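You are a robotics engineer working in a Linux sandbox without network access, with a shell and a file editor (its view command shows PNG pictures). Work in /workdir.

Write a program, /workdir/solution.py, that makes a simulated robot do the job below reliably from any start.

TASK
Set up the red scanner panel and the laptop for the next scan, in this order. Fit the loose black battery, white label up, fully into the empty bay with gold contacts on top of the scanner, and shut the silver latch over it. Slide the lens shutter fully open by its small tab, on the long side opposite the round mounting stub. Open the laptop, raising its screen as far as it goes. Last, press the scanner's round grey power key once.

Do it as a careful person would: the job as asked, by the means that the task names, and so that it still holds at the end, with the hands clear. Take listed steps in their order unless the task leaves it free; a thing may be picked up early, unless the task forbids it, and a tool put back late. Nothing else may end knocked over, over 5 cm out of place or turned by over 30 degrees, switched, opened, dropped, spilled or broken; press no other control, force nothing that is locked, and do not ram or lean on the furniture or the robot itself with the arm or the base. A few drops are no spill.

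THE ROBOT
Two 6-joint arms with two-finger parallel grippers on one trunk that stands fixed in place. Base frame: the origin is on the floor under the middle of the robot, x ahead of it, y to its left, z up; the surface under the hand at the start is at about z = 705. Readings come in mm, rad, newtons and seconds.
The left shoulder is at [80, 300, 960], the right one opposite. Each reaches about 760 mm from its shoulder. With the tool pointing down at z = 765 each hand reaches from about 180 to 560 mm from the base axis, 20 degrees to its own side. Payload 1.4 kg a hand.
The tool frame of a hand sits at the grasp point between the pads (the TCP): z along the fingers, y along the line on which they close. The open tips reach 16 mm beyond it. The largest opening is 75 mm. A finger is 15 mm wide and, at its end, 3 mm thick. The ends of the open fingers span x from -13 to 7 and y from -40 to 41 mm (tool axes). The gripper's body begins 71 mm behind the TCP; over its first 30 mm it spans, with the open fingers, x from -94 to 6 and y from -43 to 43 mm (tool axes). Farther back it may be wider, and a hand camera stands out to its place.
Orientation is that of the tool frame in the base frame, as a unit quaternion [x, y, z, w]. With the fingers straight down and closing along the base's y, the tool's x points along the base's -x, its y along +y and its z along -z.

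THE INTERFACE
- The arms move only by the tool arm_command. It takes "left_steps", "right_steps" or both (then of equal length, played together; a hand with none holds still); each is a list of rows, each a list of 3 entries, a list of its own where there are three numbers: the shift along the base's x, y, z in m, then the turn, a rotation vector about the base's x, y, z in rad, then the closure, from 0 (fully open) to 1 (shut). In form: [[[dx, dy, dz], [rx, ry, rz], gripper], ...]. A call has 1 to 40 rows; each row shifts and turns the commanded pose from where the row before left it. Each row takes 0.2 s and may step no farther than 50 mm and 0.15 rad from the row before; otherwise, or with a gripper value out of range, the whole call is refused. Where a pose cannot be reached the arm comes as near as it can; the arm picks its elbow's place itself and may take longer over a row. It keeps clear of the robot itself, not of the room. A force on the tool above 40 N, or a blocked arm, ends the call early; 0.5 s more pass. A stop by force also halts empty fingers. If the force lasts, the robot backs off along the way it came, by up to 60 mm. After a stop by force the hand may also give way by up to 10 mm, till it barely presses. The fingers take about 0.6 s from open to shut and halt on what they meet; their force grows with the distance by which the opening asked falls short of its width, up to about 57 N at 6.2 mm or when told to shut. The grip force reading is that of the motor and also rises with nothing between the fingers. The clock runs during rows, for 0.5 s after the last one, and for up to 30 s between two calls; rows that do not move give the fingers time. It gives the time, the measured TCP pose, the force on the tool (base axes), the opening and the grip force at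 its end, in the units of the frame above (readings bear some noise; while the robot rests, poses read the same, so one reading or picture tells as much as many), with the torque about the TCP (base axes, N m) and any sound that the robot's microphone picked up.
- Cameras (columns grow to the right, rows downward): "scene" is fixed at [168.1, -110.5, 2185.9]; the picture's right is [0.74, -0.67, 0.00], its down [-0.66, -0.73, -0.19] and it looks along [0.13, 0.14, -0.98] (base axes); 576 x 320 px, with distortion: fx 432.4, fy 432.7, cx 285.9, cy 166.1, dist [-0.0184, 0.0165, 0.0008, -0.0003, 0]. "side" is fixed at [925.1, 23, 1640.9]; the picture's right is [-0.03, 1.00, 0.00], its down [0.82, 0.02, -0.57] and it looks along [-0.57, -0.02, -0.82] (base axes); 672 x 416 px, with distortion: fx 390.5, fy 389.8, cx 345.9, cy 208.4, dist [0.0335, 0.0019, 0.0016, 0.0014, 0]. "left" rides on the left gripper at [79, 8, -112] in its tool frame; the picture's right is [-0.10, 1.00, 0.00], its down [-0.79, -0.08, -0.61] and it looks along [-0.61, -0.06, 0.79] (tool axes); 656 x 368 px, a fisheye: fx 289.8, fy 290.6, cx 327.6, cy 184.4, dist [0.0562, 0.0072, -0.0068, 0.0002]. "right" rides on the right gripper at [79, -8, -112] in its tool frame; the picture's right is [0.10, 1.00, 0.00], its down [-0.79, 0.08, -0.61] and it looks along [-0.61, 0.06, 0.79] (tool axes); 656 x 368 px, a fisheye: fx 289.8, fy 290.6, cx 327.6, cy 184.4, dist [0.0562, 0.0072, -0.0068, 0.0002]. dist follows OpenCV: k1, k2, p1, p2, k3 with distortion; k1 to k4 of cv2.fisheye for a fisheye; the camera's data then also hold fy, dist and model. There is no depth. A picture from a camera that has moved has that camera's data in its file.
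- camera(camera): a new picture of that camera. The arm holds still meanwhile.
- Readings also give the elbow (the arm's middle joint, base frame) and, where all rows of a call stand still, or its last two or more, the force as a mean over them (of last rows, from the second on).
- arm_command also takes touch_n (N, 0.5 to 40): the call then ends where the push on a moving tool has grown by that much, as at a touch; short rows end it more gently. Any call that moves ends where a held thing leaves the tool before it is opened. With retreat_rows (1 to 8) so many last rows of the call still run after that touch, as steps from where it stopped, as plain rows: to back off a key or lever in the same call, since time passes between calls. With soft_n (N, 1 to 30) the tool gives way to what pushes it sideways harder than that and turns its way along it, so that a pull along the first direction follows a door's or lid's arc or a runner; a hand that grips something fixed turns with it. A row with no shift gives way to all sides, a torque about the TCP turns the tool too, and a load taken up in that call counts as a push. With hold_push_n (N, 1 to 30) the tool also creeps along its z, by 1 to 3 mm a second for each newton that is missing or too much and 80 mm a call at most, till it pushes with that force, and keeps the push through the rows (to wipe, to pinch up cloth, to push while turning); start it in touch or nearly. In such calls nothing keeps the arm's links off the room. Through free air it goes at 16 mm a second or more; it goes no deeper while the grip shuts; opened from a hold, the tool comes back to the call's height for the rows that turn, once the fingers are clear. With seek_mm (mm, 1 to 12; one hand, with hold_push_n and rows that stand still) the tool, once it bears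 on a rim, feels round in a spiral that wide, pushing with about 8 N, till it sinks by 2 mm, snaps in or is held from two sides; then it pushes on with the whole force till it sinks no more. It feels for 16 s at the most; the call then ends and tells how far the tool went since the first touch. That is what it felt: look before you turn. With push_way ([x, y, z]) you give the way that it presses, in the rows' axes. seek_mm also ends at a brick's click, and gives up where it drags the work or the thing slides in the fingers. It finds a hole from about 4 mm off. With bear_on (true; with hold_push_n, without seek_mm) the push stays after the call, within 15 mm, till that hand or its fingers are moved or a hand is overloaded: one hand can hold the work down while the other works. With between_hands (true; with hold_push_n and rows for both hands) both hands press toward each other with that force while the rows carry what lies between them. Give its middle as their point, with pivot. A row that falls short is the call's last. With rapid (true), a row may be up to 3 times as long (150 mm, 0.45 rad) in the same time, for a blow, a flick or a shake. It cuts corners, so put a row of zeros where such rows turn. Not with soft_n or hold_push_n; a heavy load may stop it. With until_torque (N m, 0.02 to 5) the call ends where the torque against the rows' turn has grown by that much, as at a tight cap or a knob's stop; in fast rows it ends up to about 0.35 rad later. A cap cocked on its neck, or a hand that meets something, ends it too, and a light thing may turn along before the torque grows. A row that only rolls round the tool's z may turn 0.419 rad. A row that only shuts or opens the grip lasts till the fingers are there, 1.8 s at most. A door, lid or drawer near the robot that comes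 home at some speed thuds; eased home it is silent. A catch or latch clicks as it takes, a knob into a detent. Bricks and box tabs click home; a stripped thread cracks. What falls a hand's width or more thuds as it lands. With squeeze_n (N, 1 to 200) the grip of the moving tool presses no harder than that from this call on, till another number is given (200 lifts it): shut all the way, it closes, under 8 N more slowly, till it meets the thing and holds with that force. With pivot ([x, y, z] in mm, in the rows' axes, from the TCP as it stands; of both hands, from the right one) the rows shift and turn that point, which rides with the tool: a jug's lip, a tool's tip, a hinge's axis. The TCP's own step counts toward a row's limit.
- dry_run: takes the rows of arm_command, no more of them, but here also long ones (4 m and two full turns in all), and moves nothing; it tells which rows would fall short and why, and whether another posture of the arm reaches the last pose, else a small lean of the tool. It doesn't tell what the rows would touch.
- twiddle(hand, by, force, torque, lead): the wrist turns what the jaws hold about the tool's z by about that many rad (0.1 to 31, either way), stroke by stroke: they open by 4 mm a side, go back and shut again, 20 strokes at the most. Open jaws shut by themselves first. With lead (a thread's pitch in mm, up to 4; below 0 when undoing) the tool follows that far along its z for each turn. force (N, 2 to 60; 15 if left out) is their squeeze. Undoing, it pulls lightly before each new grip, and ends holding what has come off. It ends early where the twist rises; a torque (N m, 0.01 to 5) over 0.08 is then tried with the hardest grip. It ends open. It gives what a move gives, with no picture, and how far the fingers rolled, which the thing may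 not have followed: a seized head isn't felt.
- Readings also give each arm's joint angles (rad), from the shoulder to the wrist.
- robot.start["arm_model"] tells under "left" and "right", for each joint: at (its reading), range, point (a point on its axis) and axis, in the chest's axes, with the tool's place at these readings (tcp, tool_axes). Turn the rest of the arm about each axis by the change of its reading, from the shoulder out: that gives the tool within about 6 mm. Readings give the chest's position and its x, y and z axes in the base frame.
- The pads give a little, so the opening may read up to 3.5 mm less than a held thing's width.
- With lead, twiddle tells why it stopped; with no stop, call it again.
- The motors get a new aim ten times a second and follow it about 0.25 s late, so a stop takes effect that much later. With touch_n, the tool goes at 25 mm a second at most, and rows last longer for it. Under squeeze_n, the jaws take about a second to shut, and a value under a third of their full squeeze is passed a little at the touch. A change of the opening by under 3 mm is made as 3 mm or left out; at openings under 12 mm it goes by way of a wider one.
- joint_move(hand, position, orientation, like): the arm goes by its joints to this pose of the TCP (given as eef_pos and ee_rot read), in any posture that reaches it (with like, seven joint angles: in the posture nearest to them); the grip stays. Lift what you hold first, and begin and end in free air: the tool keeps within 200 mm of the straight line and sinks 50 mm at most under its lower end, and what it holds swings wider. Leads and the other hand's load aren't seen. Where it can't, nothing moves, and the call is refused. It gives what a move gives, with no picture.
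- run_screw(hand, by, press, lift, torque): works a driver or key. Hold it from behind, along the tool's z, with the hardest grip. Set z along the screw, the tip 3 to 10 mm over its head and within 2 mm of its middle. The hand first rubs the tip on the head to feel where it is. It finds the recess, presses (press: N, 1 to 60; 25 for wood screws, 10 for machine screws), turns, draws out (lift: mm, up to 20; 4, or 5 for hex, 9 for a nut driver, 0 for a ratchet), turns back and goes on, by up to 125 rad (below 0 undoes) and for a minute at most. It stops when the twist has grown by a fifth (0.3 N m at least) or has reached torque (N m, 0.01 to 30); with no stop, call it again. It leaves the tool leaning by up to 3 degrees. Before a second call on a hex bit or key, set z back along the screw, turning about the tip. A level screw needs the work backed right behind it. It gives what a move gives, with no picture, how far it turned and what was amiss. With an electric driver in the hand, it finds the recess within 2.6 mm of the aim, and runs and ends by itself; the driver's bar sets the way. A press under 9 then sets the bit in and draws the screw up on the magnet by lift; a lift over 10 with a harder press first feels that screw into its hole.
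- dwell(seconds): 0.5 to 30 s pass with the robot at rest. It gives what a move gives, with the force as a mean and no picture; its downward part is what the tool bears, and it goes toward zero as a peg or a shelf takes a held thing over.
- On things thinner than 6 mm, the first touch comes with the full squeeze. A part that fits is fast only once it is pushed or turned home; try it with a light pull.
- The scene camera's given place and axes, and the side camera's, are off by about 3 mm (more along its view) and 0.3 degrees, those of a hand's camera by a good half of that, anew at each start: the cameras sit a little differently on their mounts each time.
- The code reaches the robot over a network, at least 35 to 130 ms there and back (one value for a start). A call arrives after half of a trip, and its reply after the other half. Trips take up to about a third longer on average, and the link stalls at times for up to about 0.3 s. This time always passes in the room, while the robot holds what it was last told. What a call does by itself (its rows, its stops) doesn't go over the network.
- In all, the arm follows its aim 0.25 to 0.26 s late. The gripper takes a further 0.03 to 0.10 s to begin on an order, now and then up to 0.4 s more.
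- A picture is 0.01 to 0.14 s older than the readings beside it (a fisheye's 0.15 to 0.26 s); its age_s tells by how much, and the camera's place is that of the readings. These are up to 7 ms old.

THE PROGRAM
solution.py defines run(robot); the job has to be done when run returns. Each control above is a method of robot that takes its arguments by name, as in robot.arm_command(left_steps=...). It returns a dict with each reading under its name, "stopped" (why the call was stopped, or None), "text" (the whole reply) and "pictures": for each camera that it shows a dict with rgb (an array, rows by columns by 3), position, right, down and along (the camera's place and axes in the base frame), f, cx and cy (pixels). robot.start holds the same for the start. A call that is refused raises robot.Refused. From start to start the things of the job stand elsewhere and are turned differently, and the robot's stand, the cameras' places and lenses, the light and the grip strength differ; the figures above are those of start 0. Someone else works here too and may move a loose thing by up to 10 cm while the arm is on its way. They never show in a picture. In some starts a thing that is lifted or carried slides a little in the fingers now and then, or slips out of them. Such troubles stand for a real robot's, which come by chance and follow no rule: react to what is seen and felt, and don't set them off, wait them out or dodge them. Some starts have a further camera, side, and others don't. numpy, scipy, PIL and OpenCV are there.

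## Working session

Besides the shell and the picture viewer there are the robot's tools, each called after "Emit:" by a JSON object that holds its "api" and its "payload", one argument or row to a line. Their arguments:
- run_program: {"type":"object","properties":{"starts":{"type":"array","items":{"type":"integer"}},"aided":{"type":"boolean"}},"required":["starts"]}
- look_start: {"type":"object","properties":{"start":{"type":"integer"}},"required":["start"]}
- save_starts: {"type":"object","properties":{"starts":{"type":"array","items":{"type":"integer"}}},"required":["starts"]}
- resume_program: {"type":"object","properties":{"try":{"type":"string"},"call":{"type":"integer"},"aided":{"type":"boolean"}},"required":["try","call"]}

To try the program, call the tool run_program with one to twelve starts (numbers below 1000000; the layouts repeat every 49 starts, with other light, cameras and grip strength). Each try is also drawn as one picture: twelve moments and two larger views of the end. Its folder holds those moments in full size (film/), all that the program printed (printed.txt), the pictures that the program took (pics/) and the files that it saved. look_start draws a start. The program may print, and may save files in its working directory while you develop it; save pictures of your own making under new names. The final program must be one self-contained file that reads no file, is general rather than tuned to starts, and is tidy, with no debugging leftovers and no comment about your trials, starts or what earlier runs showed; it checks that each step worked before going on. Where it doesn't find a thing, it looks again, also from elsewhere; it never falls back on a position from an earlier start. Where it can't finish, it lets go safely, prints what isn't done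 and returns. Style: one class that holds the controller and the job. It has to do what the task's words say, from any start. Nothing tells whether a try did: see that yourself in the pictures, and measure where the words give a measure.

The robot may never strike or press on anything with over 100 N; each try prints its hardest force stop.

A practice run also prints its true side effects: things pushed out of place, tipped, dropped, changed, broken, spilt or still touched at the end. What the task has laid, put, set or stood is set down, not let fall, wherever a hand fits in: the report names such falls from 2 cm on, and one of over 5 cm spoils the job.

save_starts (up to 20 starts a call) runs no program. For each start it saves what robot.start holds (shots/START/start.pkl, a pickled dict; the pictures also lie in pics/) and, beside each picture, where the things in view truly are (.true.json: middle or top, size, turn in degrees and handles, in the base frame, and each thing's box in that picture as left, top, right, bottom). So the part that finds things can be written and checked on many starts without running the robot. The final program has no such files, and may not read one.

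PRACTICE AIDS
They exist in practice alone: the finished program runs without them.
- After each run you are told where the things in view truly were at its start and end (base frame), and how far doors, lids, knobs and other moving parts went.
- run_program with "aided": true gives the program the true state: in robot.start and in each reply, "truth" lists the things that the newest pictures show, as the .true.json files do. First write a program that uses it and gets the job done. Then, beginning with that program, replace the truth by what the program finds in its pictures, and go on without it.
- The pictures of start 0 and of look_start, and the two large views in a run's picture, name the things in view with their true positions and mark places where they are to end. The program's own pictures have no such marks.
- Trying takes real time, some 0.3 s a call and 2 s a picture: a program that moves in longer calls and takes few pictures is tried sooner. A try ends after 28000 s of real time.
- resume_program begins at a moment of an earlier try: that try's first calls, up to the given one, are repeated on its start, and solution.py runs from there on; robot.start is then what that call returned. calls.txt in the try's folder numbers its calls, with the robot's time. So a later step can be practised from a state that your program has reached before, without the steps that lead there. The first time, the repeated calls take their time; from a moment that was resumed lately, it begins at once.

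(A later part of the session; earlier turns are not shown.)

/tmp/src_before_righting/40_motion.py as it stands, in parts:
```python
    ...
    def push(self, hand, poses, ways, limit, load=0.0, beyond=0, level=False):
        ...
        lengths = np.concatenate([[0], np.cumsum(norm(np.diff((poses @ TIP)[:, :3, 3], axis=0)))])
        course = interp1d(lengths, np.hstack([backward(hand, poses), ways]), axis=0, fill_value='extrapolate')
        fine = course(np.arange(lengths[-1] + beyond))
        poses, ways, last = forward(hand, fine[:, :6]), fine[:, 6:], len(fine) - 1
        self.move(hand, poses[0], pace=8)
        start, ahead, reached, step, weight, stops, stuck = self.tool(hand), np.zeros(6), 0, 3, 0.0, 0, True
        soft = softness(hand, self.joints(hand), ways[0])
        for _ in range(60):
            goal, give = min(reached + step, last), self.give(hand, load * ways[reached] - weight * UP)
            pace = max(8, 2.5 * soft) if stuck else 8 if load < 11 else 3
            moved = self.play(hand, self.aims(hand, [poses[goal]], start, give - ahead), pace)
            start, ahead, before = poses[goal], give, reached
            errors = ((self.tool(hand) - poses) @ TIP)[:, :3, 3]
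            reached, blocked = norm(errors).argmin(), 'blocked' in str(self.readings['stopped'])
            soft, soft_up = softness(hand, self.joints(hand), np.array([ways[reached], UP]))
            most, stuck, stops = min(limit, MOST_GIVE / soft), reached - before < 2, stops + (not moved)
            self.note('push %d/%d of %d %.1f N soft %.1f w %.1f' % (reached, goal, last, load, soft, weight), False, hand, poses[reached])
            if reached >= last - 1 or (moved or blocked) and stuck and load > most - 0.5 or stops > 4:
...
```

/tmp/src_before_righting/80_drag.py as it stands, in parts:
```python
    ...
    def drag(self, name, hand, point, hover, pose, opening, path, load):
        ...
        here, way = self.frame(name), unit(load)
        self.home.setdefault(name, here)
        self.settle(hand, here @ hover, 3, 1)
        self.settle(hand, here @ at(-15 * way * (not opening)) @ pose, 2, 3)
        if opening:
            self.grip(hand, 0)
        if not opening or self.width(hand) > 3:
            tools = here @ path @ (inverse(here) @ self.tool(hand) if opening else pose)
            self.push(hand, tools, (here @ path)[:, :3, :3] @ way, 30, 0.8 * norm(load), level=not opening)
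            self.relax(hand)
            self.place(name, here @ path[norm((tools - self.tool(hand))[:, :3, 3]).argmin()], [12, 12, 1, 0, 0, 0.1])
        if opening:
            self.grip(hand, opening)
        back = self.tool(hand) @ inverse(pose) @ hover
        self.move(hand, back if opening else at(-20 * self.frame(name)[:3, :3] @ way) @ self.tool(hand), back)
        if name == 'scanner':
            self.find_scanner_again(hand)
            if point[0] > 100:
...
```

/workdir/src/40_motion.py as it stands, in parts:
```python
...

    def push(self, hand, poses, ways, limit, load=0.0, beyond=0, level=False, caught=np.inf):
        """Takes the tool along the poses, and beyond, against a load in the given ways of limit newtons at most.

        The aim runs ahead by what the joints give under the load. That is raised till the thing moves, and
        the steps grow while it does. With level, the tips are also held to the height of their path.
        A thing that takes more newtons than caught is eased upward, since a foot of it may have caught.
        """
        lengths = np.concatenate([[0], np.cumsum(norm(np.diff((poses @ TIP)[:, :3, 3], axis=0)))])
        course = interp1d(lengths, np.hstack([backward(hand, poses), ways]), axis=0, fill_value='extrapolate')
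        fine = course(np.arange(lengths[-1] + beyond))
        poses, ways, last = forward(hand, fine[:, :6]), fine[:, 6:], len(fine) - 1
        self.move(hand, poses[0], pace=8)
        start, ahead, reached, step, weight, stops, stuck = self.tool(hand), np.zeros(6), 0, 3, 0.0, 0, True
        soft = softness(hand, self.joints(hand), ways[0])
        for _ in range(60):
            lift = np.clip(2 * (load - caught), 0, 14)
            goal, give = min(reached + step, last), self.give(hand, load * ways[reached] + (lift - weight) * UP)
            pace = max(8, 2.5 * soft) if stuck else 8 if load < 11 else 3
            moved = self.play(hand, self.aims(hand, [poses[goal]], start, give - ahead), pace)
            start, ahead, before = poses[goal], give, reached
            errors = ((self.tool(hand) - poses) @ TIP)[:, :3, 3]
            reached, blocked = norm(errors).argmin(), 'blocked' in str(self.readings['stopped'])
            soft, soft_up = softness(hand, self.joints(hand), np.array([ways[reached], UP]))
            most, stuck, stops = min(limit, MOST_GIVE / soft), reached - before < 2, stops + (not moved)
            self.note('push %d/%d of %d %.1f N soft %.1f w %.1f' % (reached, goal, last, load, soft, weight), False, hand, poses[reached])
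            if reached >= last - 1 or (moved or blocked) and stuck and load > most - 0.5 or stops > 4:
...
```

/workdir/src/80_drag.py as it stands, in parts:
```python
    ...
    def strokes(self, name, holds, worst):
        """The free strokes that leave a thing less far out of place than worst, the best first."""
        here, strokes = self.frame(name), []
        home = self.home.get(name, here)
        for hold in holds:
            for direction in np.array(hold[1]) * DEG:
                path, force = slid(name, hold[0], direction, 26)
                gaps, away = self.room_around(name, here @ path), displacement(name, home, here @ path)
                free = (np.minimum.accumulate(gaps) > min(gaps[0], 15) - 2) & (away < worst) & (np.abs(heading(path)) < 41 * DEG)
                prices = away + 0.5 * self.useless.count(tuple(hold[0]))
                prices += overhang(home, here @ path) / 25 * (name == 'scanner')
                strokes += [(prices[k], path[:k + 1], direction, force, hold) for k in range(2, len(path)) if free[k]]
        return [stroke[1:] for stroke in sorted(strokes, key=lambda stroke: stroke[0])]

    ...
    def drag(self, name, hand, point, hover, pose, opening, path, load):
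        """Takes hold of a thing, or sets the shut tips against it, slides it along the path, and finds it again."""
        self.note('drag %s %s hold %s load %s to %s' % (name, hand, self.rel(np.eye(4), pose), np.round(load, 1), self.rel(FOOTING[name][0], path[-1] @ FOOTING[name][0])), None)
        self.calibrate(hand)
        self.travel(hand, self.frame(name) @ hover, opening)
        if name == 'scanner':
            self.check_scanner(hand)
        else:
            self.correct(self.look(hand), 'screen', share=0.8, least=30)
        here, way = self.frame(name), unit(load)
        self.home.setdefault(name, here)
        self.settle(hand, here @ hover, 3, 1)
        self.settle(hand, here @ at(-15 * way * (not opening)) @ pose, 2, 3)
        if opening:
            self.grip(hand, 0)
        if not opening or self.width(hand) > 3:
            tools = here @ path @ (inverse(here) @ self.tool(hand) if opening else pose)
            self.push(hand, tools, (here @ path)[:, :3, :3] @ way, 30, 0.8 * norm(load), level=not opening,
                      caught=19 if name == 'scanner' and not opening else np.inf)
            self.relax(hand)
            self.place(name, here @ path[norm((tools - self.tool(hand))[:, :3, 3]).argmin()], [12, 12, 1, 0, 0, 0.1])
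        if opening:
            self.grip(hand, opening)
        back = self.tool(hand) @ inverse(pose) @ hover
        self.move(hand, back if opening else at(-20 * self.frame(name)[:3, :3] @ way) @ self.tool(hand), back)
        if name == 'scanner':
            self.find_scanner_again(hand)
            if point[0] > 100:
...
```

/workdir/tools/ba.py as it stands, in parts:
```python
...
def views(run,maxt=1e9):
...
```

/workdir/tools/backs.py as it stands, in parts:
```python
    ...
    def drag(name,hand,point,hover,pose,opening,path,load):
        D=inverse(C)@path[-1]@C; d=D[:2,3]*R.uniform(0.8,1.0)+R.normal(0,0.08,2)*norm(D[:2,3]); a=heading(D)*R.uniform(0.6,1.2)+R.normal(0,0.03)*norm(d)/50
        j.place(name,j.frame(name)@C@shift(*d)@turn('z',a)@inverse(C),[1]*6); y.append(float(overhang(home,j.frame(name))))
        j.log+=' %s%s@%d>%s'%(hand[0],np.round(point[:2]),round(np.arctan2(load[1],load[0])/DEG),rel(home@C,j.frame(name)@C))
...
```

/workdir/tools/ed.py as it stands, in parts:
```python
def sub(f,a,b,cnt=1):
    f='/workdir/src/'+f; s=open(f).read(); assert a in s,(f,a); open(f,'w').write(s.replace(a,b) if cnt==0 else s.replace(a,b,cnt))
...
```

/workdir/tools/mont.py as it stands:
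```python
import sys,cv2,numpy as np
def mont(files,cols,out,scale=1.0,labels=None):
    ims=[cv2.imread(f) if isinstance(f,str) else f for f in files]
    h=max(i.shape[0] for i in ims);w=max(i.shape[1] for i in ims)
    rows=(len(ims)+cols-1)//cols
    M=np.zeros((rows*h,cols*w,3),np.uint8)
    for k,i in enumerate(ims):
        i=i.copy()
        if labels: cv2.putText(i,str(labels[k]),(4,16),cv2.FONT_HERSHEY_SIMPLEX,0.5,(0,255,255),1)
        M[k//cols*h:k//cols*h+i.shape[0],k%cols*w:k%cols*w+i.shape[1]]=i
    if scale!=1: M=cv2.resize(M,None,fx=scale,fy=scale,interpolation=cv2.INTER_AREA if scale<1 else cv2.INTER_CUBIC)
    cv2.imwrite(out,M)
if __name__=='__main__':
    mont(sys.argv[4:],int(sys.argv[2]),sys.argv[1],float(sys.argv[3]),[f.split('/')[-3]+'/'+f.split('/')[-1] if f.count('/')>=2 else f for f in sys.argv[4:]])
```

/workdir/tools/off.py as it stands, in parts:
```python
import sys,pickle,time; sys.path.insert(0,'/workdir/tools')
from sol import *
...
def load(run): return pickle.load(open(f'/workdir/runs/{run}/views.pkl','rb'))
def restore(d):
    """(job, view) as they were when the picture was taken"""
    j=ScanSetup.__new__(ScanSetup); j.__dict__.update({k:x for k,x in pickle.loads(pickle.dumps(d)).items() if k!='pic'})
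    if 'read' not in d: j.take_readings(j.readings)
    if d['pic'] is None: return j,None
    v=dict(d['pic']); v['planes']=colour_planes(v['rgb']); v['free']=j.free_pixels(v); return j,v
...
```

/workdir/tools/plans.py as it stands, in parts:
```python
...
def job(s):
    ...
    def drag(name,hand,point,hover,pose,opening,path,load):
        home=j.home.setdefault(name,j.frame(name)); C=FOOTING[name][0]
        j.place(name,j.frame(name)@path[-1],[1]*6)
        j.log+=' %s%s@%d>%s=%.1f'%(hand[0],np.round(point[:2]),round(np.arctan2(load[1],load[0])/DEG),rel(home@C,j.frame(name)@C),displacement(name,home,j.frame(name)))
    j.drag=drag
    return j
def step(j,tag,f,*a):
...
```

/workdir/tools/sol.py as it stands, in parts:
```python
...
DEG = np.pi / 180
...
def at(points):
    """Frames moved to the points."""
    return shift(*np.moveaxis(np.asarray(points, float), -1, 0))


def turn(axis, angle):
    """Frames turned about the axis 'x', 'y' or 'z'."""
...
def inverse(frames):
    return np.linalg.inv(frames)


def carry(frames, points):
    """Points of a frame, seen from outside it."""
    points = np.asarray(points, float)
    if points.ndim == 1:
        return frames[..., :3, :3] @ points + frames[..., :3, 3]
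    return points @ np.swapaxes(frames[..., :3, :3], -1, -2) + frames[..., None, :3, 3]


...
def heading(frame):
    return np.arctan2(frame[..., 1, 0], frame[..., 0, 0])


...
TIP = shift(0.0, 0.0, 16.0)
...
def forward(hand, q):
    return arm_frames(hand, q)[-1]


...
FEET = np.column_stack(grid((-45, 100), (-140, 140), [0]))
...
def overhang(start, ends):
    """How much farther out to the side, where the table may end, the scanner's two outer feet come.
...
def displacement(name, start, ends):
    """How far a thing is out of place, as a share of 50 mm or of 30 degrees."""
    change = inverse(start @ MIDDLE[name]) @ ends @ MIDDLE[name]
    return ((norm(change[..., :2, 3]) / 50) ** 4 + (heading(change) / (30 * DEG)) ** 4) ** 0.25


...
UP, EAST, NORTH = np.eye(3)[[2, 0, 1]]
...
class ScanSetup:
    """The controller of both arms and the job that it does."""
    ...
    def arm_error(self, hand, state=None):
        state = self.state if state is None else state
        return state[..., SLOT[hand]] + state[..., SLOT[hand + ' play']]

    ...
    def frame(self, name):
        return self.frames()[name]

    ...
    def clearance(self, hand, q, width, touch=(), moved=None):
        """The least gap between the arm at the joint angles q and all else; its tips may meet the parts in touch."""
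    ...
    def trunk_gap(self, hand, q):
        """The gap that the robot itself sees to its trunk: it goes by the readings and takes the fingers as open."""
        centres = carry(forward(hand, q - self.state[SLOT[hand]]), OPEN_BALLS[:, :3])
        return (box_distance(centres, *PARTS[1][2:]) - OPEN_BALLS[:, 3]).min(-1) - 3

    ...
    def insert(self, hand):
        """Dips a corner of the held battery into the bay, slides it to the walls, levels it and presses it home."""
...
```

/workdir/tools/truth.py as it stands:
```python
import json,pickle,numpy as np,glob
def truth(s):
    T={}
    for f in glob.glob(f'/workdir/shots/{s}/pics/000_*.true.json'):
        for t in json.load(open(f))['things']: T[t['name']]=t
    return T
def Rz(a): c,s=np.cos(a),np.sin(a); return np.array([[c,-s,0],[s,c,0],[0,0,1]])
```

```bash
cd /workdir; tools/pr 052_start328 150 | grep -v '  see' | head -70
```

```text
/workdir/runs/052_start328
drag scanner right hold [ 82.3 176.   46.8 112.  -30.  -19.1] load [ -3.6 -14.5   0. ] to [-15.6 -57.5   0.    0.    0.   -2.3] t320
push 11/3 of 60 12.0 N soft 2.9 w 0.0 r t334 err [-0.9 -0.2  2.3] [1.7 1.  0.9] F [-0.2, -9.5, 1.0] w 0.0 46.2
push 12/25 of 60 9.2 N soft 3.0 w 0.3 r t336 err [-2.2 -0.   2.6] [-1.   0.2 -1.2] F [-3.4, -16.3, -1.3] w 0.0 46.1
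push 12/15 of 60 14.2 N soft 3.0 w 0.6 r t337 err [-1.8 -0.1  2.6] [ 0.1  0.7 -0.4] F [-3.9, -12.0, 2.6] w 0.0 46.2
push 13/15 of 60 16.7 N soft 2.9 w 1.0 r t338 err [-2.3 -0.2  2.4] [ 0.7  1.  -0.5] F [-2.4, -16.9, 2.8] w 0.0 46.0
push 16/16 of 60 18.9 N soft 2.9 w 1.3 r t339 err [-3.3 -0.3  2.5] [ 1.3  1.3 -0.6] F [-1.6, -16.5, 0.9] w 0.0 45.9
push 19/22 of 60 18.9 N soft 2.9 w 1.6 r t341 err [-4.5  0.3  2.1] [ 0.4  1.  -0.6] F [-3.9, -20.2, 0.6] w 0.0 45.3
push 27/25 of 60 19.9 N soft 2.8 w 1.9 r t343 err [-6.1 -0.5  2.5] [0.6 1.5 0.4] F [-4.9, -17.5, -1.6] w 0.0 46.0
push 30/41 of 60 19.2 N soft 2.9 w 2.2 r t345 err [-7.9  0.6  2. ] [-0.3  1.8 -1.3] F [-7.8, -24.8, 1.5] w 0.0 46.2
push 31/36 of 60 23.0 N soft 2.8 w 2.5 r t349 err [-7.   0.2  3.7] [ 0.1  1.8 -0.7] F [-8.1, -26.3, -5.6] w 0.0 45.9
push 32/34 of 60 26.3 N soft 2.8 w 2.9 r t350 err [-5.6  0.1  4.8] [ 0.2  1.6 -0.3] F [-8.4, -28.8, -11.1] w 0.0 45.2
push 33/35 of 60 28.5 N soft 2.8 w 3.5 r t352 err [-5.9 -0.3  4.8] [-0.1  1.   0.3] F [-9.8, -22.6, -6.1] w 0.0 45.9
push 33/36 of 60 30.0 N soft 2.8 w 4.2 r t353 err [-6.6 -0.2  4.6] [ 0.1  1.8 -0.6] F [-11.1, -23.3, -5.2] w 0.0 45.3
dragged [-19.9 -15.6  -0.8   0.2  -0.   -8.1]; from home [ 83.2 -72.9  -1.6  -0.6  -0.2 -44.8] t363
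drag scanner right hold [ 32.3 176.   46.8 112.  -30.  -19.1] load [ -3.5 -13.9   0. ] to [ -8.4 -44.6   0.    0.    0.    6.8] t363
push 2/3 of 53 11.4 N soft 2.9 w 0.0 r t376 err [-4.4  3.5  2.2] [1.6 1.2 0. ] F [-5.3, -11.1, 1.9] w 0.0 46.0
push 3/6 of 53 11.8 N soft 2.9 w 0.3 r t377 err [-4.4  2.9  1.8] [ 2.   2.2 -0.4] F [-7.6, -9.8, 4.3] w 0.0 45.9
push 3/6 of 53 14.3 N soft 2.9 w 0.5 r t378 err [-4.3  3.2  1.9] [ 2.   1.8 -0.3] F [-7.4, -14.6, 4.1] w 0.0 46.1
push 4/6 of 53 16.8 N soft 2.9 w 0.8 r t379 err [-5.5  3.2  2.1] [ 2.2  2.1 -0.1] F [-8.1, -13.9, 3.2] w 0.0 46.2
push 4/7 of 53 19.0 N soft 2.9 w 1.1 r t380 err [-5.9  4.   2. ] [ 2.5  2.4 -0.2] F [-10.9, -13.6, 4.2] w 0.0 45.7
push 5/7 of 53 21.6 N soft 2.9 w 1.3 r t382 err [-6.4  3.8  3.2] [ 2.6  2.  -0.2] F [-7.2, -24.7, -8.5] w 0.0 45.8
push 6/8 of 53 23.8 N soft 2.9 w 1.7 r t384 err [-6.3  4.1  5.9] [2.4 0.9 0.8] F [-10.0, -21.3, -8.1] w 0.0 45.7
push 8/9 of 53 26.0 N soft 2.9 w 2.5 r t385 err [-7.1  3.8  6.8] [ 3.3  2.2 -0.6] F [-9.9, -28.5, -12.6] w 0.0 45.9
push 8/12 of 53 26.3 N soft 2.9 w 3.3 r t387 err [-6.5  3.8  6.7] [ 3.2  3.  -0.8] F [-13.7, -26.6, -5.6] w 0.0 45.7
push 8/11 of 53 29.2 N soft 2.8 w 4.2 r t388 err [-7.1  4.7  6.6] [ 3.6  3.5 -1.2] F [-10.7, -28.6, -6.9] w 0.0 45.7
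push 8/11 of 53 30.0 N soft 2.9 w 5.0 r t389 err [-7.   4.4  6.6] [ 3.1  2.8 -0.7] F [-14.5, -24.3, -3.4] w 0.0 45.4
dragged [ 0.  -0.4  0.1  0.1 -0.1  0.1]; from home [ 83.  -72.9  -1.5  -0.6  -0.2 -44.7] t399
drag scanner right hold [-12.7 175.   46.8 118.7  -0.  -37.8] load [ -3.  -12.1   0. ] to [ -5.1 -33.9   0.    0.    0.   10.9] t399
push 3/3 of 57 9.9 N soft 3.7 w 0.0 r t413 err [-2.8  3.1  1.6] [1.1 0.8 0.4] F [-7.0, -6.9, 1.0] w 0.0 46.3
push 4/9 of 57 9.9 N soft 3.7 w 0.2 r t414 err [-3.2  2.6  1.4] [1.2 1.8 0.4] F [-9.3, -7.3, 3.2] w 0.0 45.6
push 4/7 of 57 12.8 N soft 3.7 w 0.4 r t415 err [-3.5  3.1  1.6] [1.4 1.5 0.3] F [-3.4, -15.2, 0.5] w 0.0 45.9
push 4/7 of 57 15.1 N soft 3.7 w 0.6 r t416 err [-3.9  3.8  1.5] [1.5 1.7 0.3] F [-8.9, -11.7, 2.9] w 0.0 46.1
push 5/7 of 57 17.4 N soft 3.7 w 0.7 r t418 err [-4.7  3.8  1.5] [ 1.7  2.1 -0. ] F [-6.7, -17.7, 2.5] w 0.0 46.0
push 5/8 of 57 19.5 N soft 3.7 w 0.9 r t419 err [-4.8  4.4  1.6] [1.8 2.2 0.3] F [-11.5, -14.3, 4.0] w 0.0 45.5
push 6/8 of 57 21.8 N soft 3.7 w 1.1 r t420 err [-5.9  4.8  2.5] [2.  2.1 0.4] F [-6.6, -22.9, -5.6] w 0.0 45.6
push 6/9 of 57 23.8 N soft 3.6 w 1.4 r t422 err [-7.3  6.3  3. ] [2.1 2.2 1.1] F [-7.4, -24.6, -9.5] w 0.0 46.0
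push 7/9 of 57 26.2 N soft 3.6 w 1.8 r t423 err [-8.4  6.9  3. ] [ 2.3  4.  -0.8] F [-7.8, -29.3, -12.0] w 0.0 45.7
push 8/10 of 57 28.2 N soft 3.6 w 2.1 r t424 err [-8.1  6.8  4.3] [ 3.1  5.3 -2.1] F [-7.9, -33.7, -10.1] w 0.0 45.0
  !! right 425.5 stopped in row 2 (right hand): the arm was blocked (hand on something outside); the commanded pose is now the measured one 
push 0/11 of 57 30.0 N soft 3.8 w 2.6 r t426 err [-5.7  6.1 -6.1] [-0.7  6.7 -2.1] F [-4.0, 1.0, 0.6] w 0.0 46.0
dragged [-0.1  0.2  0.1  0.1 -0.2  0.1]; from home [ 82.9 -72.5  -1.3  -0.5  -0.3 -44.7] t434
drag scanner right hold [ 82.3 176.   46.8 112.  -30.  -19.1] load [ -3.6 -14.5   0. ] to [-12.8 -48.    0.    0.    0.   -1.9] t434
push 4/3 of 50 12.0 N soft 2.6 w 0.0 r t447 err [-3.3  0.3  2.5] [ 1.6  1.4 -0.2] F [-4.4, -11.7, 0.8] w 0.0 45.9
push 4/12 of 50 11.6 N soft 2.6 w 0.4 r t449 err [-2.6  0.7  2.6] [-0.   0.8 -1.1] F [-5.8, -16.8, 0.1] w 0.0 46.0
push 5/7 of 50 16.1 N soft 2.6 w 0.7 r t450 err [-3.4  0.2  2.9] [ 0.5  1.2 -0.7] F [-9.7, -15.6, 3.2] w 0.0 46.3
push 6/8 of 50 18.4 N soft 2.6 w 1.1 r t451 err [-3.8 -0.   2.7] [ 0.9  1.3 -0.4] F [-8.7, -16.9, 3.6] w 0.0 45.7
push 6/9 of 50 20.6 N soft 2.6 w 1.4 r t453 err [-3.9  0.7  3.7] [ 0.6  0.4 -0.4] F [-9.0, -20.0, -3.1] w 0.0 45.8
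push 8/9 of 50 23.3 N soft 2.5 w 1.9 r t454 err [-4.6 -0.   4.2] [ 1.3  1.2 -1.2] F [-10.7, -22.9, -7.2] w 0.0 46.1
push 8/12 of 50 23.7 N soft 2.5 w 2.5 r t456 err [-5.   0.3  4.1] [ 1.4  1.2 -2.2] F [-12.6, -28.5, -8.3] w 0.0 46.0
push 9/11 of 50 26.8 N soft 2.5 w 3.1 r t457 err [-2.3  0.3  7.3] [ 1.9  1.8 -2.3] F [-11.4, -32.1, -13.3] w 0.0 46.6
push 10/12 of 50 29.1 N soft 2.5 w 4.1 r t458 err [-4.   0.   6.6] [ 2.2  2.5 -3.6] F [-14.2, -32.6, -8.0] w 0.0 46.3
push 10/13 of 50 30.0 N soft 2.5 w 5.0 r t460 err [-4.  -0.1  6.6] [ 1.5  1.9 -2.5] F [-15.0, -24.6, -2.6] w 0.0 46.0
dragged [-0.1 -0.3 -0.3  0.2  0.  -0. ]; from home [ 82.6 -72.6  -1.7  -0.6  -0.4 -44.7] t470
drag scanner right hold [ 32.3 176.   46.8 112.  -30.  -19.1] load [ -3.5 -13.9   0. ] to [ -7.1 -35.6   0.    0.    0.    5.4] t470
push 2/3 of 42 11.4 N soft 2.9 w 0.0 r t484 err [-4.6  3.1  0.5] [1.  0.9 0.2] F [-4.5, -9.0, 1.4] w 0.0 45.6
push 3/6 of 42 11.8 N soft 3.0 w 0.1 r t486 err [-4.5  2.5  0.4] [1.1 1.2 0.1] F [-5.1, -13.0, 0.4] w 0.0 45.6
push 3/6 of 42 14.3 N soft 2.9 w 0.1 r t487 err [-4.8  3.2  0.6] [1.4 1.6 0. ] F [-6.8, -14.6, 1.9] w 0.0 45.7
push 3/6 of 42 16.8 N soft 2.9 w 0.2 r t488 err [-5.   3.8  0.8] [1.4 1.6 0.3] F [-6.9, -17.1, 1.7] w 0.0 45.8
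push 4/6 of 42 19.3 N soft 2.9 w 0.3 r t489 err [-6.1  3.6  1. ] [ 1.8  1.9 -0.1] F [-6.8, -19.4, -1.0] w 0.0 45.5
push 4/7 of 42 21.5 N soft 2.9 w 0.5 r t491 err [-6.1  4.3  1.9] [1.5 1.2 0.6] F [-10.2, -20.6, -7.3] w 0.0 45.6
push 6/7 of 42 24.1 N soft 2.9 w 0.7 r t493 err [-7.4  4.4  3.1] [ 2.5  2.4 -0.5] F [-9.0, -29.3, -11.5] w 0.0 46.1
push 6/10 of 42 24.4 N soft 2.9 w 1.1 r t494 err [-7.3  4.5  2.7] [ 3.   3.2 -1.4] F [-10.3, -27.3, -9.7] w 0.0 46.2
push 8/9 of 42 27.3 N soft 2.9 w 1.4 r t495 err [-5.5  3.8  7.9] [ 3.   2.7 -2.4] F [-9.7, -26.2, -12.7] w 0.0 46.3
push 9/12 of 42 27.6 N soft 2.9 w 2.4 r t497 err [-4.6  2.8  8.9] [ 2.4  2.5 -1.4] F [-16.7, -24.0, -4.4] w 0.0 45.6
push 10/12 of 42 30.0 N soft 2.9 w 3.5 r t499 err [-5.8  3.   8.7] [ 2.4  2.7 -1. ] F [-15.8, -21.9, -2.4] w 0.0 45.8
dragged [-0.2 -0.1  0.   0.1  0.  -0. ]; from home [ 82.5 -72.3  -1.7  -0.6  -0.3 -44.7] t509
drag scanner right hold [-13.9 175.   50.3  92.5 -92.5  15.8] load [ -3.  -12.1   0. ] to [ -5.1 -33.9   0.    0.    0.   10.9] t509
push 11/3 of 57 9.9 N soft 3.7 w 0.0 r t523 err [-0.1 -0.6  6.3] [ 0.9 -1.7 -0.7] F [-4.8, -5.2, 2.6] w 0.0 46.3
push 21/25 of 57 7.8 N soft 4.1 w 0.7 r t524 err [ 8.4 -7.1  0.6] [-1.4 -1.7  0.1] F [-3.6, -7.3, 2.7] w 0.0 45.9
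```

```bash
cd /workdir; python3 - <<'E'
import sys; sys.path.insert(0,'/workdir/tools')
from ed import *
sub('40_motion.py',''', caught=np.inf):''','''):''')
sub('40_motion.py','''        A thing that takes more newtons than caught is eased upward, since a foot of it may have caught.
''','')
sub('40_motion.py','''            lift = np.clip(2 * (load - caught), 0, 14)
            goal, give = min(reached + step, last), self.give(hand, load * ways[reached] + (lift - weight) * UP)
''','''            goal, give = min(reached + step, last), self.give(hand, load * ways[reached] - weight * UP)
''')
sub('80_drag.py','''level=not opening,
                      caught=19 if name == 'scanner' and not opening else np.inf)
''','''level=not opening)
''')
sub('80_drag.py','''                prices += overhang(home, here @ path) / 25 * (name == 'scanner')
''','''                if name == 'scanner':
                    astray = at(hold[0]) @ turn('z', np.outer((-1, 1), np.arange(27) * 0.5 * DEG)) @ at(-hold[0])
                    prices += overhang(home, here @ path @ astray).max(0) / 15
''')
E
python3 - <<'E'
import re
p='/workdir/tools/plans.py'; s=open(p).read()
s=s.replace("displacement(name,home,j.frame(name)))\n","displacement(name,home,j.frame(name)))\n        if name=='scanner': j.log+='f%s'%np.sort(-carry(j.frame(name),FEET)[:,1])[2:].round()\n")
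open(p,'w').write(s)
p='/workdir/tools/backs.py'; s=open(p).read()
s=s.replace("y.append(float(overhang(home,j.frame(name))))","y.append(np.sort(-carry(j.frame(name),FEET)[:,1])[2])")
open(p,'w').write(s)
E
tools/allplans 8 17 18 27 29 34 36 47 | cut -c1-500
```

```text
 8 r0 | tab r[-105 0]@132>[-33 58 -25]=1.5f[205 319](7s) | back r[-121 0]@-21>[34 7 -8]=0.7f[139 240] r[-105 0]@-156>[10 -1 -3]=0.2f[178 255]
17 far[0 1 0] r-10>stop | bay l[126 11]@-20>[112 -68 -23]=2.6f[147 208](31s) r0 | back r[126 45]@150>[ 34 -12 11]=0.8f[239 261] l[ 123 -136]@166>[ 7 -7 -1]=0.2f[252 260]
18 far[0 1 0] r40>stop | bay r[126 11]@-20>[ 173 -144 -40]=4.4f[172 225](29s) r-10>stop r0 | back r[126 45]@150>[ 98 -57 1]=2.3f[239 286] r[126 45]@135>[ 33 -20 31]=1.2f[183 292] r[ 123 -136]@166>[-12 -26 12]=0.7f[210 283] l[ -20 -160]@90>[-16 0 8]=0.4f[244 307]
27 far[1 0 0] r40>stop | bay r[-105 0]@168>[-200 87 -23]=4.4f[221 248](11s) r10 | back r[-121 0]@0>[-34 17 -23]=0.9f[255 282] r[ -68 -120]@0>[21 7 3]=0.4f[244 282]
29 far[0 1 0] r-30>stop | bay l[126 11]@-30>[ 67 -57 -20]=1.7f[137 223](82s) r10>stop r40 | tab l[126 11]@20>[229 -37 -5]=4.6f[147 200](19s) | back l[ 123 -136]@166>[157 22 -45]=3.4f[123 250] r[ 25 160]@-104>[ 61 -60 -26]=1.6f[122 218] l[126 45]@150>[ 9 -11 -1]=0.3f[240 283]
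34 far[1 1 0] r-10>stop | bay r[126 11]@-40>[ 69 -118 -39]=2.6f[248 263](7s) r0 | back l[ 123 -136]@166>[ 50 -84 -56]=2.2f[251 278] r[-20 160]@-104>[ 20 -99 -45]=1.9f[235 235] r[126 45]@135>[-13 -7 -5]=0.3f[199 292]
36 r-30 | tab r[126 11]@10>[98 20 3]=2.0f[252 290](33s) | back r[ 123 -136]@-166>[ 53 17 -25]=1.3f[200 299] r[-20 160]@-104>[ 31 -18 -12]=0.7f[207 278] r[126 45]@150>[10 -2 -3]=0.2f[248 299]
47 far[0 1 0] r40>stop | bay r[126 11]@-20>[118 -74 -24]=2.7f[171 228](272s) r0>stop r-30 | tab r[126 11]@20>[224 -73 -14]=4.7f[194 227](29s) | back r[126 45]@150>[120 -26 26]=2.6f[214 279] l[ 123 -136]@166>[ 43 -20 -7]=0.9f[257 271] r[126 45]@150>[15 -3 4]=0.3f[274 288]
```

```bash
cd /workdir; for r in 302 312 321 341 308 333 327 299; do tools/lg 049_start$r | cut -c1-260 | grep -E 'start|drag.* scanner|dragged|Not|All' | grep -v 'drag laptop' | cut -c1-200; done
```

```text
/workdir/runs/049_start302; pick label right pitch 0 [ 0 0 28] ; DONE fit the battery t64; latch 90 t97; DONE shut the latch t97; 
drag scanner right [-105 0] load [-7.9 8.7 4.7] to [-33 58.4 0 0 0 -25.1] t97; 
dragged [-47.7 54.7 -0.5 0 -0.1 -26.1]; from home [-47.7 54.7 -0.5 0 -0.1 -26.1] t141; 
drag scanner right [-105 0] load [-10.3 -7.5 5.1] to [-27 -23.7 0 0 0 10.6] t141; 
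dragged [-26.3 -16.4 0.1 -0 0 10.1]; from home [-78.6 51.5 -0.4 0 -0 -16 ] t175; shutter 33.5 t208; DONE open the shutter t208;  see 33 side ('laptop',) 0.65 37 False; 
drag scanner right [-137.2 5] load [12.9 -4.9 0 ] to [ 90.6 -18.7 0 0 0 18.7] t317; 
dragged [73.1 9.5 1 -0.1 -0 21.3]; from home [-7.6 41.5 -0.2 0.3 0.4 5.3] t353; 
drag scanner right [ 27.5 175.9] load [ 3.5 -13.9 0 ] to [ 8.4 -44.6 0 0 0 -6.8] t353; 
dragged [ 9.4 -43 0 0.2 -0.2 -6.7]; from home [ 5.8 -0.4 -0.6 0.4 0.2 -1.4] t387; 
All is done.; 
/workdir/runs/049_start312; pick label right pitch 30 [ 0 -10 29] ;  see 10 right ('label',) 0.70 23 False;  see 10 right ('label',) 0.55 17 False; 
drag scanner right [141.6 11] load [13.2 -4.8 5.6] to [ 172.5 -143.6 0 0 0 -39.6] t44; shutter 2.0 t132; 
dragged [ 172.6 -131.1 0.4 0 -0.2 -42.6]; from home [ 172.6 -131.1 0.4 0 -0.2 -42.6] t132; pick label right pitch 0 [ 0 0 28] ; pick label right pitch 0 [ 0 0 28] ; DONE fit the battery t196; latch 90
drag scanner right [142.4 46.5] load [-10.4 6 0 ] to [-111.8 19.2 0 0 0 40.5] t389;  see 51 right ('scanner',) 0.00 0 False; shutter 35.5 t437; 
dragged [-104 16.4 -0.9 0.2 0.3 40.3]; from home [105 -47.3 -0.3 -0.3 -0.2 -2.3] t437; 
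drag scanner right [142.4 46.5] load [-10.4 6 0 ] to [-79.8 22 0 0 0 29.2] t437;  see 56 right ('scanner',) 0.00 0 False; shutter 35.5 t474; 
dragged [-76.8 10.6 -0.1 -0.1 0.1 29.6]; from home [ 28.6 -33.7 -0.8 -0.5 -0 27.3] t474; 
drag scanner left [ -17.5 -175.9] load [-3 12.1 0 ] to [ -5.1 33.9 0 0 0 -10.9] t474; 
dragged [-8.4 30.8 0.1 0 -0 -6.3]; from home [ 6.5 -9.6 -1.1 -0.6 -0.1 20.9] t508; 
drag scanner right [ 138.3 -136] load [-10.9 2.7 0 ] to [-21.2 7.2 0 0 0 -9.3] t508; shutter 36.0 t546; 
dragged [-23.7 -0.1 0.1 0.1 -0 -8.4]; from home [-15.6 -18.3 -1.1 -0.5 0.1 12.5] t546; 
All is done.; 
/workdir/runs/049_start321; pick label right pitch 40 [ 0 -20 28] ;  see 10 right ('scanner',) 0.43 21 False; 
drag scanner right [-105 0] load [-14.3 3 5.9] to [-199.9 86.5 0 0 0 -22.8] t41;  see 12 right ('scanner',) 0.67 16 False; 
dragged [-192.7 79.8 -0 0.4 -0.1 -23.4]; from home [-192.7 79.8 -0 0.4 -0.1 -23.4] t112; pick label right pitch 20 [ 0 0 29] ;  see 16 right ('label',) 0.83 30 False; DONE fit the battery t149; latch 
drag scanner right [-132.8 7.9] load [14.7 -1.8 0 ] to [214.8 1.4 0 0 0 14.8] t328; 
dragged [189.6 36.2 0.4 0.1 -0.1 27.5]; from home [-7.3 39.1 -2.2 0.8 0.2 4.4] t379; 
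drag scanner left [ 18.9 174.5] load [ 3.5 -13.9 0 ] to [ 7.1 -35.6 0 0 0 -5.4] t379; 
dragged [ 1 -14 0.9 0.2 0.2 -1.7]; from home [-5.3 24.7 -1.4 0.8 0.6 2.7] t414; 
All is done.; 
/workdir/runs/049_start341; pick label right pitch 30 [ 0 -10 29] ;  see 10 right ('scanner',) 0.58 31 False; 
drag scanner right [142.4 11] load [11.7 -6.7 5.4] to [ 90.3 -89.9 0 0 0 -29.8] t42;  see 12 right ('scanner',) 0.00 0 False; shutter 1.0 t115; 
dragged [ 86.1 -76.4 0.5 0.1 0 -31.4]; from home [ 86.1 -76.4 0.5 0.1 0 -31.4] t115; pick label right pitch 10 [ 0 0 29] ;  see 17 right ('label',) 0.69 25 False; pick label right pitch 10 [ 0 0 29] ;
drag scanner right [ 139.1 12] load [13.8 5 5.9] to [129.3 64.4 0 0 0 13 ] t249; shutter 35.0 t321; 
dragged [109 59.8 -0.9 -0.1 -0.2 4.8]; from home [210.1 -81.1 1 -0.2 -0.3 -26.8] t321; 
drag scanner right [142.4 46] load [-8.1 8.1 0 ] to [-75.8 39.7 0 0 0 34.8] t321;  see 37 right ('scanner',) 0.00 0 False; shutter 35.5 t366; 
dragged [-71.3 38.2 0.5 0 0 33.7]; from home [163.7 -14.9 1.1 -0.2 -0.2 6.9] t366; DONE open the shutter t366;  see 44 side ('laptop',) 0.00 0 False; 
drag scanner right [142.4 46.5] load [-10.4 6 0 ] to [-111.8 19.2 0 0 0 40.5] t502;  see 59 right ('scanner',) 0.00 0 False; shutter 34.5 t554; 
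dragged [-108.8 10.2 -0.8 -0.1 0 41.2]; from home [ 54.5 -18.6 -0.1 -0.3 -0.5 48.4] t554; 
drag scanner right [ 138.3 -136] load [-10.9 2.7 0 ] to [-62.8 35 0 0 0 -30.3] t554; shutter 35.5 t594; 
dragged [-74 20.8 0.3 -0.3 0.2 -26 ]; from home [-10.1 -60.2 -0.3 -0.5 -0.1 22.4] t594; 
drag scanner left [ 32.3 -176] load [-3.5 13.9 0 ] to [-8.4 44.6 0 0 0 -6.8] t594; 
dragged [-12.7 39.9 0.8 0.3 0 -4.9]; from home [-36.9 -28.2 0.1 -0.2 -0 17.5] t626; 
drag scanner right [142.4 46.5] load [12.9 7.5 6 ] to [17.1 10 0 0 0 0.8] t626;  see 73 right ('scanner',) 0.00 0 False; shutter 34.5 t662; 
dragged [13.7 6.1 -0 -0.1 -0 0.9]; from home [-25.7 -18.3 0.1 -0.3 -0.1 18.4] t662; 
drag scanner right [142.4 45.5] load [12.9 7.5 6 ] to [17.1 10 0 0 0 0.8] t662;  see 78 right ('scanner',) 0.00 0 False; shutter 35.0 t690; 
dragged [13.5 5.5 -0 -0 -0 0.7]; from home [-14.7 -8.8 0 -0.3 -0.1 19.1] t690; 
drag scanner left [ -8.9 -173.6] load [-3 12.1 0 ] to [-3.8 20.2 0 0 0 -6.5] t690;  see 83 left ('scanner',) 0.52 23 False; 
drag scanner left [ -8.9 -173.6] load [-3 12.1 0 ] to [-2.8 13.4 0 0 0 -4.4] t704; 
dragged [ 0 1.1 0.1 0.1 0.1 -0.1]; from home [-14.4 -8 0.3 -0.3 -0 18.9] t734; 
All is done.; 
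/workdir/runs/049_start308; pick label left pitch -20 [ 0 0 29] ; pick label left pitch 20 [ 0 0 29] ; DONE fit the battery t73; latch 92 t101; DONE shut the latch t101; shutter 35.5 t128; DONE open t
All is done.; 
/workdir/runs/049_start333; pick label left pitch -20 [ 0 0 29] ;  see 9 left ('scanner',) 0.00 0 False;  see 10 left ('scanner',) 0.00 0 False;  see 11 left ('label',) 0.75 27 False; DONE fit the bat
All is done.; 
/workdir/runs/049_start327; pick label left pitch -30 [ 0 0 28] ;  see 9 left ('scanner',) 0.00 0 False;  see 9 left ('label',) 0.83 30 False;  see 10 left ('scanner',) 0.00 0 False; pick label left p
All is done.; 
/workdir/runs/049_start299;  see 6 left ('scanner',) 0.00 0 False; pick label left pitch -20 [ 0 0 29] ; pick label right pitch -10 [ 0 0 29] ;  see 17 right ('label',) 0.66 23 False; DONE fit the bat
dragged [ 0.8 -29.9 -0.3 0 -0 8.7]; from home [ 0.8 -29.9 -0.3 0 -0 8.7] t217; 
dragged [-0 32.1 0.1 0 0 -7.1]; from home [-7.5 2 -0.8 0 0 1.6] t335; DONE open the laptop t335; display 64 [0.13 0.14 0.31] t352; DONE press the power key t352; 
All is done.; 
```

```bash
cd /workdir; for r in 323 327 299; do echo == $r; tools/pr 049_start$r 200 | grep -B12 -A4 'Mishap' | grep -v '^push'; done
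```

```text
== 323
shutter 0.5 t113
dragged [ 61.1 -41.7   0.4   0.2  -0.3 -19.6]; from home [ 61.1 -41.7   0.4   0.2  -0.3 -19.6] t113
pick label right pitch 10 [ 0.  0. 29.] battery at [ 527.5 -143.2  776.    -0.1   -0.3  -35.6]
  see 18 right ('scanner',) 0.94 79 True
  see 18 right ('label',) 1.00 36 True
  see 19 right ('scanner',) 0.96 64 True
  see 19 right ('label',) 1.00 36 True
  see 20 right ('label',) 1.00 36 True
  see 20 right ('scanner',) 0.88 60 True
set down at [ 70.  102.9  71.7   0.3  -0.2  44.9]
  see 21 right ('label',) 1.00 36 True
  see 21 right ('scanner',) 0.84 42 True
Mishap: the right hand has met something
set down at [  70.  105.   71.   -0.   -0. -135.]
  see 22 right ('label',) 1.00 36 True
  see 22 right ('scanner',) 0.86 67 True
  see 24 scene ('scanner',) 0.87 123 True
== 327
  HEARD 93.3 click
  see 21 left ('scanner',) 1.00 103 True
latch 92 t104
DONE shut the latch t104
  see 22 left ('scanner',) 1.00 49 True
  see 23 left ('scanner',) 1.00 44 True
Mishap: the left hand has met something
  see 25 scene ('scanner',) 0.87 122 True
  see 25 side ('scanner',) 0.00 0 False
  see 27 scene ('laptop',) 0.98 53 True
  see 27 side ('laptop',) 0.96 26 True
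== 299
  HEARD 117.9 click
  see 22 right ('scanner',) 0.98 111 True
latch 90 t128
DONE shut the latch t128
  see 23 right ('scanner',) 1.00 52 True
  see 24 right ('scanner',) 1.00 46 True
Mishap: the right hand has met something
  see 26 scene ('scanner',) 0.89 124 True
  see 26 side ('scanner',) 0.83 86 True
  see 28 scene ('laptop',) 0.96 53 True
  see 28 side ('laptop',) 0.70 7 False
```

```bash
cd /workdir; tools/py <<'E'
from off import *
import pickle
for s,i in ((327,23),(299,24),(323,21)):
    V=pickle.load(open(f'/workdir/runs/049_start{s}/views.pkl','rb')); C=pickle.load(open(f'/workdir/runs/049_start{s}/calls.pkl','rb'))
    t=V[i]['readings']['t']; j=restore(V[i]) if False else None
    print('==',s,t)
    d=V[i]; j=ScanSetup.__new__(ScanSetup); j.__dict__.update({k:x for k,x in d.items() if k!='pic'})
    S=j.frame('scanner'); print('scanner',S[:2,3].round(),round(heading(S)/DEG))
    for hand,tt,aim,read,F,Tq,w in C:
        if t-4<tt<t+9:
            e=j.arm_error(hand); T=inverse(S)@forward(hand,read+e); A=inverse(S)@forward(hand,aim+e)
            print(hand,tt,'tip',(T@TIP)[:3,3].round(1),'aim',(A@TIP)[:3,3].round(1),'z',T[:3,2].round(2),'x',T[:3,0].round(2),'q',np.round(read/DEG,1),'lag',np.round((aim-read)/DEG,1),F,'gap %.1f %.1f'%(j.clearance(hand,read+e,0),j.trunk_gap(hand,read+e)))
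E
```

```text
== 327 108.1
scanner [444.  98.] 97
left 106.6 tip [129.   -7.6  80.4] aim [132.2 -10.1  82.3] z [-0.01  0.   -1.  ] x [-0.99  0.13  0.01] q [  4.1  33.4 104.1  44.   89.   94.5] lag [-0.3 -0.1 -0.4  0.4  0.4  0.1] [3.5, -1.4, -0.9] gap 8.4 202.0
left 108.1 tip [132.3  -9.2  58.5] aim [135.9  -7.5  52.3] z [-0.    0.01 -1.  ] x [-0.99  0.12  0.  ] q [  3.8  36.5 104.6  40.8  89.5  94.8] lag [-0.2  0.4  0.9 -1.1  0.6  0.1] [-0.5, 0.4, 1.0] gap 1.6 203.0
left 109.4 tip [131.1  -8.7  57.3] aim [135.5  -6.8  29.7] z [-0.01  0.   -1.  ] x [-0.99  0.13  0.01] q [  3.8  36.4 105.3  39.8  89.   94.4] lag [ 0.1  3.3  1.7 -4.9  1.4  0.3] [-1.8, 1.5, 14.7] gap 0.4 202.5
left 110.4 tip [130.6  -8.1  58.6] aim [131.1  -8.7  57.3] z [-0.02  0.01 -1.  ] x [-0.99  0.13  0.02] q [  3.7  36.3 105.1  40.2  88.6  94.2] lag [ 0.1  0.1  0.2 -0.4  0.4  0.2] [-4.0, 0.4, 0.9] gap -0.0 202.5
left 113.6 tip [408.8 134.4 363.7] aim [407.4 137.5 362. ] z [ 0.43 -0.58 -0.69] x [-0.39  0.57 -0.72] q [-42.4 -31.2 114.5  52.   90.8   0.5] lag [-0.6 -0.3  0.1  0.7 -0.8 -0.5] [1.1, 2.0, 3.3] gap 95.0 216.5
== 299 134.6
scanner [ 305. -120.] 0
right 130.8 tip [129.7  -1.3  86.1] aim [132.1  -5.4  83.2] z [-0.01  0.02 -1.  ] x [-1.    0.01  0.01] q [24.5 48.4 76.4 55.1 88.3 23.8] lag [-0.3  0.2  0.3 -0.7  0.6 -0.6] [-5.5, -1.5, 0.6] gap 14.2 252.9
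right 132.5 tip [132.8  -8.6  60.7] aim [131.3 -13.3  51.6] z [ 0. -0. -1.] x [-1.  0. -0.] q [24.2 50.5 78.4 50.8 89.8 23.2] lag [-0.3  1.   0.4 -0.7  0.4 -0.4] [0.6, 1.7, 3.2] gap 2.3 255.6
right 133.5 tip [132.8  -8.9  60.4] aim [131.4 -14.4  48.5] z [ 0. -0. -1.] x [-1.  0. -0.] q [24.1 50.6 78.4 50.8 89.8 23.2] lag [-0.4  1.3  0.6 -1.1  0.5 -0.4] [-0.4, 2.3, 4.6] gap 2.3 255.7
right 134.6 tip [132.9  -9.1  60.1] aim [131.5 -15.3  45.7] z [-0.  0. -1.] x [-1.    0.01  0.  ] q [24.  50.6 78.5 50.7 89.6 23.2] lag [-0.3  1.6  0.6 -1.4  0.8 -0.5] [1.4, 1.6, 4.8] gap 2.4 256.0
right 136.1 tip [132.5  -8.9  58.5] aim [131.  -16.4  20.6] z [-0.    0.01 -1.  ] x [-1.    0.01  0.  ] q [23.9 50.8 78.6 50.5 89.2 23.1] lag [-0.2  4.2  1.6 -5.   1.5 -0.2] [-1.8, -0.4, 14.9] gap 2.0 255.8
right 137.3 tip [132.4  -8.6  60.9] aim [132.5  -8.9  58.5] z [-0.01  0.01 -1.  ] x [-1.    0.01  0.01] q [23.8 50.5 78.5 50.8 88.9 23. ] lag [ 0.1  0.3  0.1 -0.3  0.3  0.1] [-5.1, -1.5, 1.8] gap 2.0 255.8
right 141.1 tip [ -57.9 -369.2  368.4] aim [ -59.9 -366.9  361.4] z [ 0.5  -0.5  -0.71] x [-0.51  0.49 -0.71] q [-4.290e+01 -3.110e+01  1.132e+02  5.290e+01  9.020e+01  1.000e-01] lag [-0.1 -0.4  1.4 -0.2 -0.2 -0.1] [1.4, -0.9, 2.2] gap 100.4 222.1
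== 323 170.7
scanner [647. -98.] 144
right 170.7 tip [ 66.9 105.2 118.8] aim [ 68.1 103.8 121.9] z [-0.11  0.14 -0.98] x [ 0.7  -0.69 -0.17] q [16.4 61.  44.5 76.6 98.5 96.1] lag [ 0.2 -1.7  2.6 -1.8 -0.1  0.4] [-8.0, -1.9, -2.7] gap 31.1 309.7
right 171.8 tip [ 69.1 109.2 107.6] aim [ 67.7 103.8 125.8] z [-0.1   0.15 -0.98] x [ 0.69 -0.7  -0.18] q [16.4 60.6 47.7 74.6 98.7 96.9] lag [ 0.1 -3.6  2.6 -1.9 -0.3  0.1] [7.4, 3.8, -3.4] gap 19.5 305.2
right 173.0 tip [ 68.3 111.  103.8] aim [ 69.1 109.2 107.6] z [-0.09  0.16 -0.98] x [ 0.69 -0.7  -0.18] q [16.2 62.1 45.8 76.  98.8 96.7] lag [ 0.2 -1.5  1.9 -1.4 -0.1  0.2] [-14.8, -3.6, -2.8] gap 15.4 305.8
right 179.2 tip [ 68.4 108.7 120.5] aim [ 72.6 105.1 122.2] z [ 0.12 -0.11 -0.99] x [-0.68  0.71 -0.16] q [ 19.2  57.7  50.2  70.   79.5 -80. ] lag [ 0.7 -0.2 -0.1  0.   0.2  0. ] [-4.9, -2.7, -1.5] gap 33.0 298.8
```

```bash
cd /workdir; python3 - <<'E'
import json,glob
import numpy as np
for s in (0,1,5,8,14,17):
    T={}
    for f in sorted(glob.glob(f'shots/{s}/pics/*.true.json')):
        X=json.load(open(f)); X=X if isinstance(X,list) else X.get('things',X)
        T.update({t['name']:t for t in X})
    sc=T['red scanner panel']; a=np.radians(sc['yaw']); R=np.array([[np.cos(a),np.sin(a)],[-np.sin(a),np.cos(a)]])
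    if 'lens shutter' in T:
        t=T['lens shutter']; print(s,{k:v for k,v in t.items() if k!='box'}); print('   ',(R@(np.array(t['centre'][:2])-sc['centre'][:2])).round(1) if 'centre' in t else '')
E
grep -n "shutter" src/20_vision.py; ls runs/049_start299/pics | sed -n 20,30p
```

```text
0 {'name': 'lens shutter', 'centre': [350.0, -174.0, 742.0], 'handles': [[377.0, -177.0, 742.0]], 'moves': 'slides', 'axis': [0.98, 0.21, 0.0], 'now': 0.0, 'shut_open': [0.0, 34.0]}
    [125.9 -13.5]
1 {'name': 'lens shutter', 'centre': [283.0, 21.0, 742.0], 'handles': [[257.0, 22.0, 742.0]], 'moves': 'slides', 'axis': [-0.95, -0.31, 0.0], 'now': 0.0, 'shut_open': [0.0, 34.0]}
    [125.3 -12.3]
5 {'name': 'lens shutter', 'centre': [423.0, -123.0, 742.0], 'handles': [[432.0, -97.0, 742.0]], 'moves': 'slides', 'axis': [-0.02, 1.0, 0.0], 'now': 0.0, 'shut_open': [0.0, 34.0]}
    [124.8 -12.2]
8 {'name': 'lens shutter', 'centre': [670.0, -63.0, 742.0], 'handles': [[647.0, -49.0, 742.0]], 'moves': 'slides', 'axis': [-0.98, 0.22, 0.0], 'now': 0.0, 'shut_open': [0.0, 34.0]}
    [125.9 -12. ]
14 {'name': 'lens shutter', 'centre': [328.0, 44.0, 742.0], 'handles': [[339.0, 20.0, 742.0]], 'moves': 'slides', 'axis': [0.7, -0.72, 0.0], 'now': 0.0, 'shut_open': [0.0, 34.0]}
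    [125.4 -12.7]
17 {'name': 'lens shutter', 'centre': [488.0, -108.0, 742.0], 'handles': [[479.0, -133.0, 742.0]], 'moves': 'slides', 'axis': [-0.03, -1.0, 0.0], 'now': 0.0, 'shut_open': [0.0, 34.0]}
    [125.5 -12.6]
82:    'shutter': patch('shutter', (124, 140), (7.5, 14.5), 52, LIGHT, (10, 0)),
191:UNKNOWNS = {'scanner': [0] * 6, 'laptop': [0] * 6, 'battery': [0] * 6, 'latch': [0], 'shutter': [0], 'lid': [0],
011_side.png
013_left.json
013_left.png
016_left.json
016_left.png
020_left.json
020_left.png
026_left.json
026_left.png
032_left.json
032_left.png
```

```bash
cd /workdir; grep -n "def ortho" -A16 tools/off.py; grep -n "def restore\|def load" -A8 tools/off.py
```

```text
30:def ortho(j,view,frame,o,ex,ey,ur,vr,k=5,g=0.45,step=10):
31-    us=np.arange(ur[0],ur[1],1/k); vs=np.arange(vr[1],vr[0],-1/k); U,W=np.meshgrid(us,vs)
32-    P=np.array(o,float)+U[...,None]*np.array(ex,float)+W[...,None]*np.array(ey,float)
33-    im=cv2.remap(view['rgb'],project(view,carry(inverse(j.camera_frame(view))@frame,P.reshape(-1,3))).reshape(U.shape+(2,)).astype(np.float32),None,cv2.INTER_CUBIC)
34-    im=im[...,::-1].astype(np.float32); im=(255*np.clip(im/max(np.percentile(im,97),1),0,1)**g).astype(np.uint8).copy()
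35-    for u in range(int(np.ceil(ur[0]/step))*step,int(ur[1]),step):
36-        x=int((u-ur[0])*k); cv2.putText(im,str(u),(x-10,im.shape[0]-4),0,0.35,(255,0,0))
37-        for w in range(int(np.ceil(vr[0]/step))*step,int(vr[1]),step): cv2.circle(im,(x,int((vr[1]-w)*k)),1,(0,255,0),-1)
38-    for w in range(int(np.ceil(vr[0]/step))*step,int(vr[1]),step): cv2.putText(im,str(w),(0,int((vr[1]-w)*k)+3),0,0.35,(255,0,0))
39-    return im
23:def load(run): return pickle.load(open(f'/workdir/runs/{run}/views.pkl','rb'))
24:def restore(d):
25-    """(job, view) as they were when the picture was taken"""
26-    j=ScanSetup.__new__(ScanSetup); j.__dict__.update({k:x for k,x in pickle.loads(pickle.dumps(d)).items() if k!='pic'})
27-    if 'read' not in d: j.take_readings(j.readings)
28-    if d['pic'] is None: return j,None
29-    v=dict(d['pic']); v['planes']=colour_planes(v['rgb']); v['free']=j.free_pixels(v); return j,v
30-def ortho(j,view,frame,o,ex,ey,ur,vr,k=5,g=0.45,step=10):
31-    us=np.arange(ur[0],ur[1],1/k); vs=np.arange(vr[1],vr[0],-1/k); U,W=np.meshgrid(us,vs)
32-    P=np.array(o,float)+U[...,None]*np.array(ex,float)+W[...,None]*np.array(ey,float)
```

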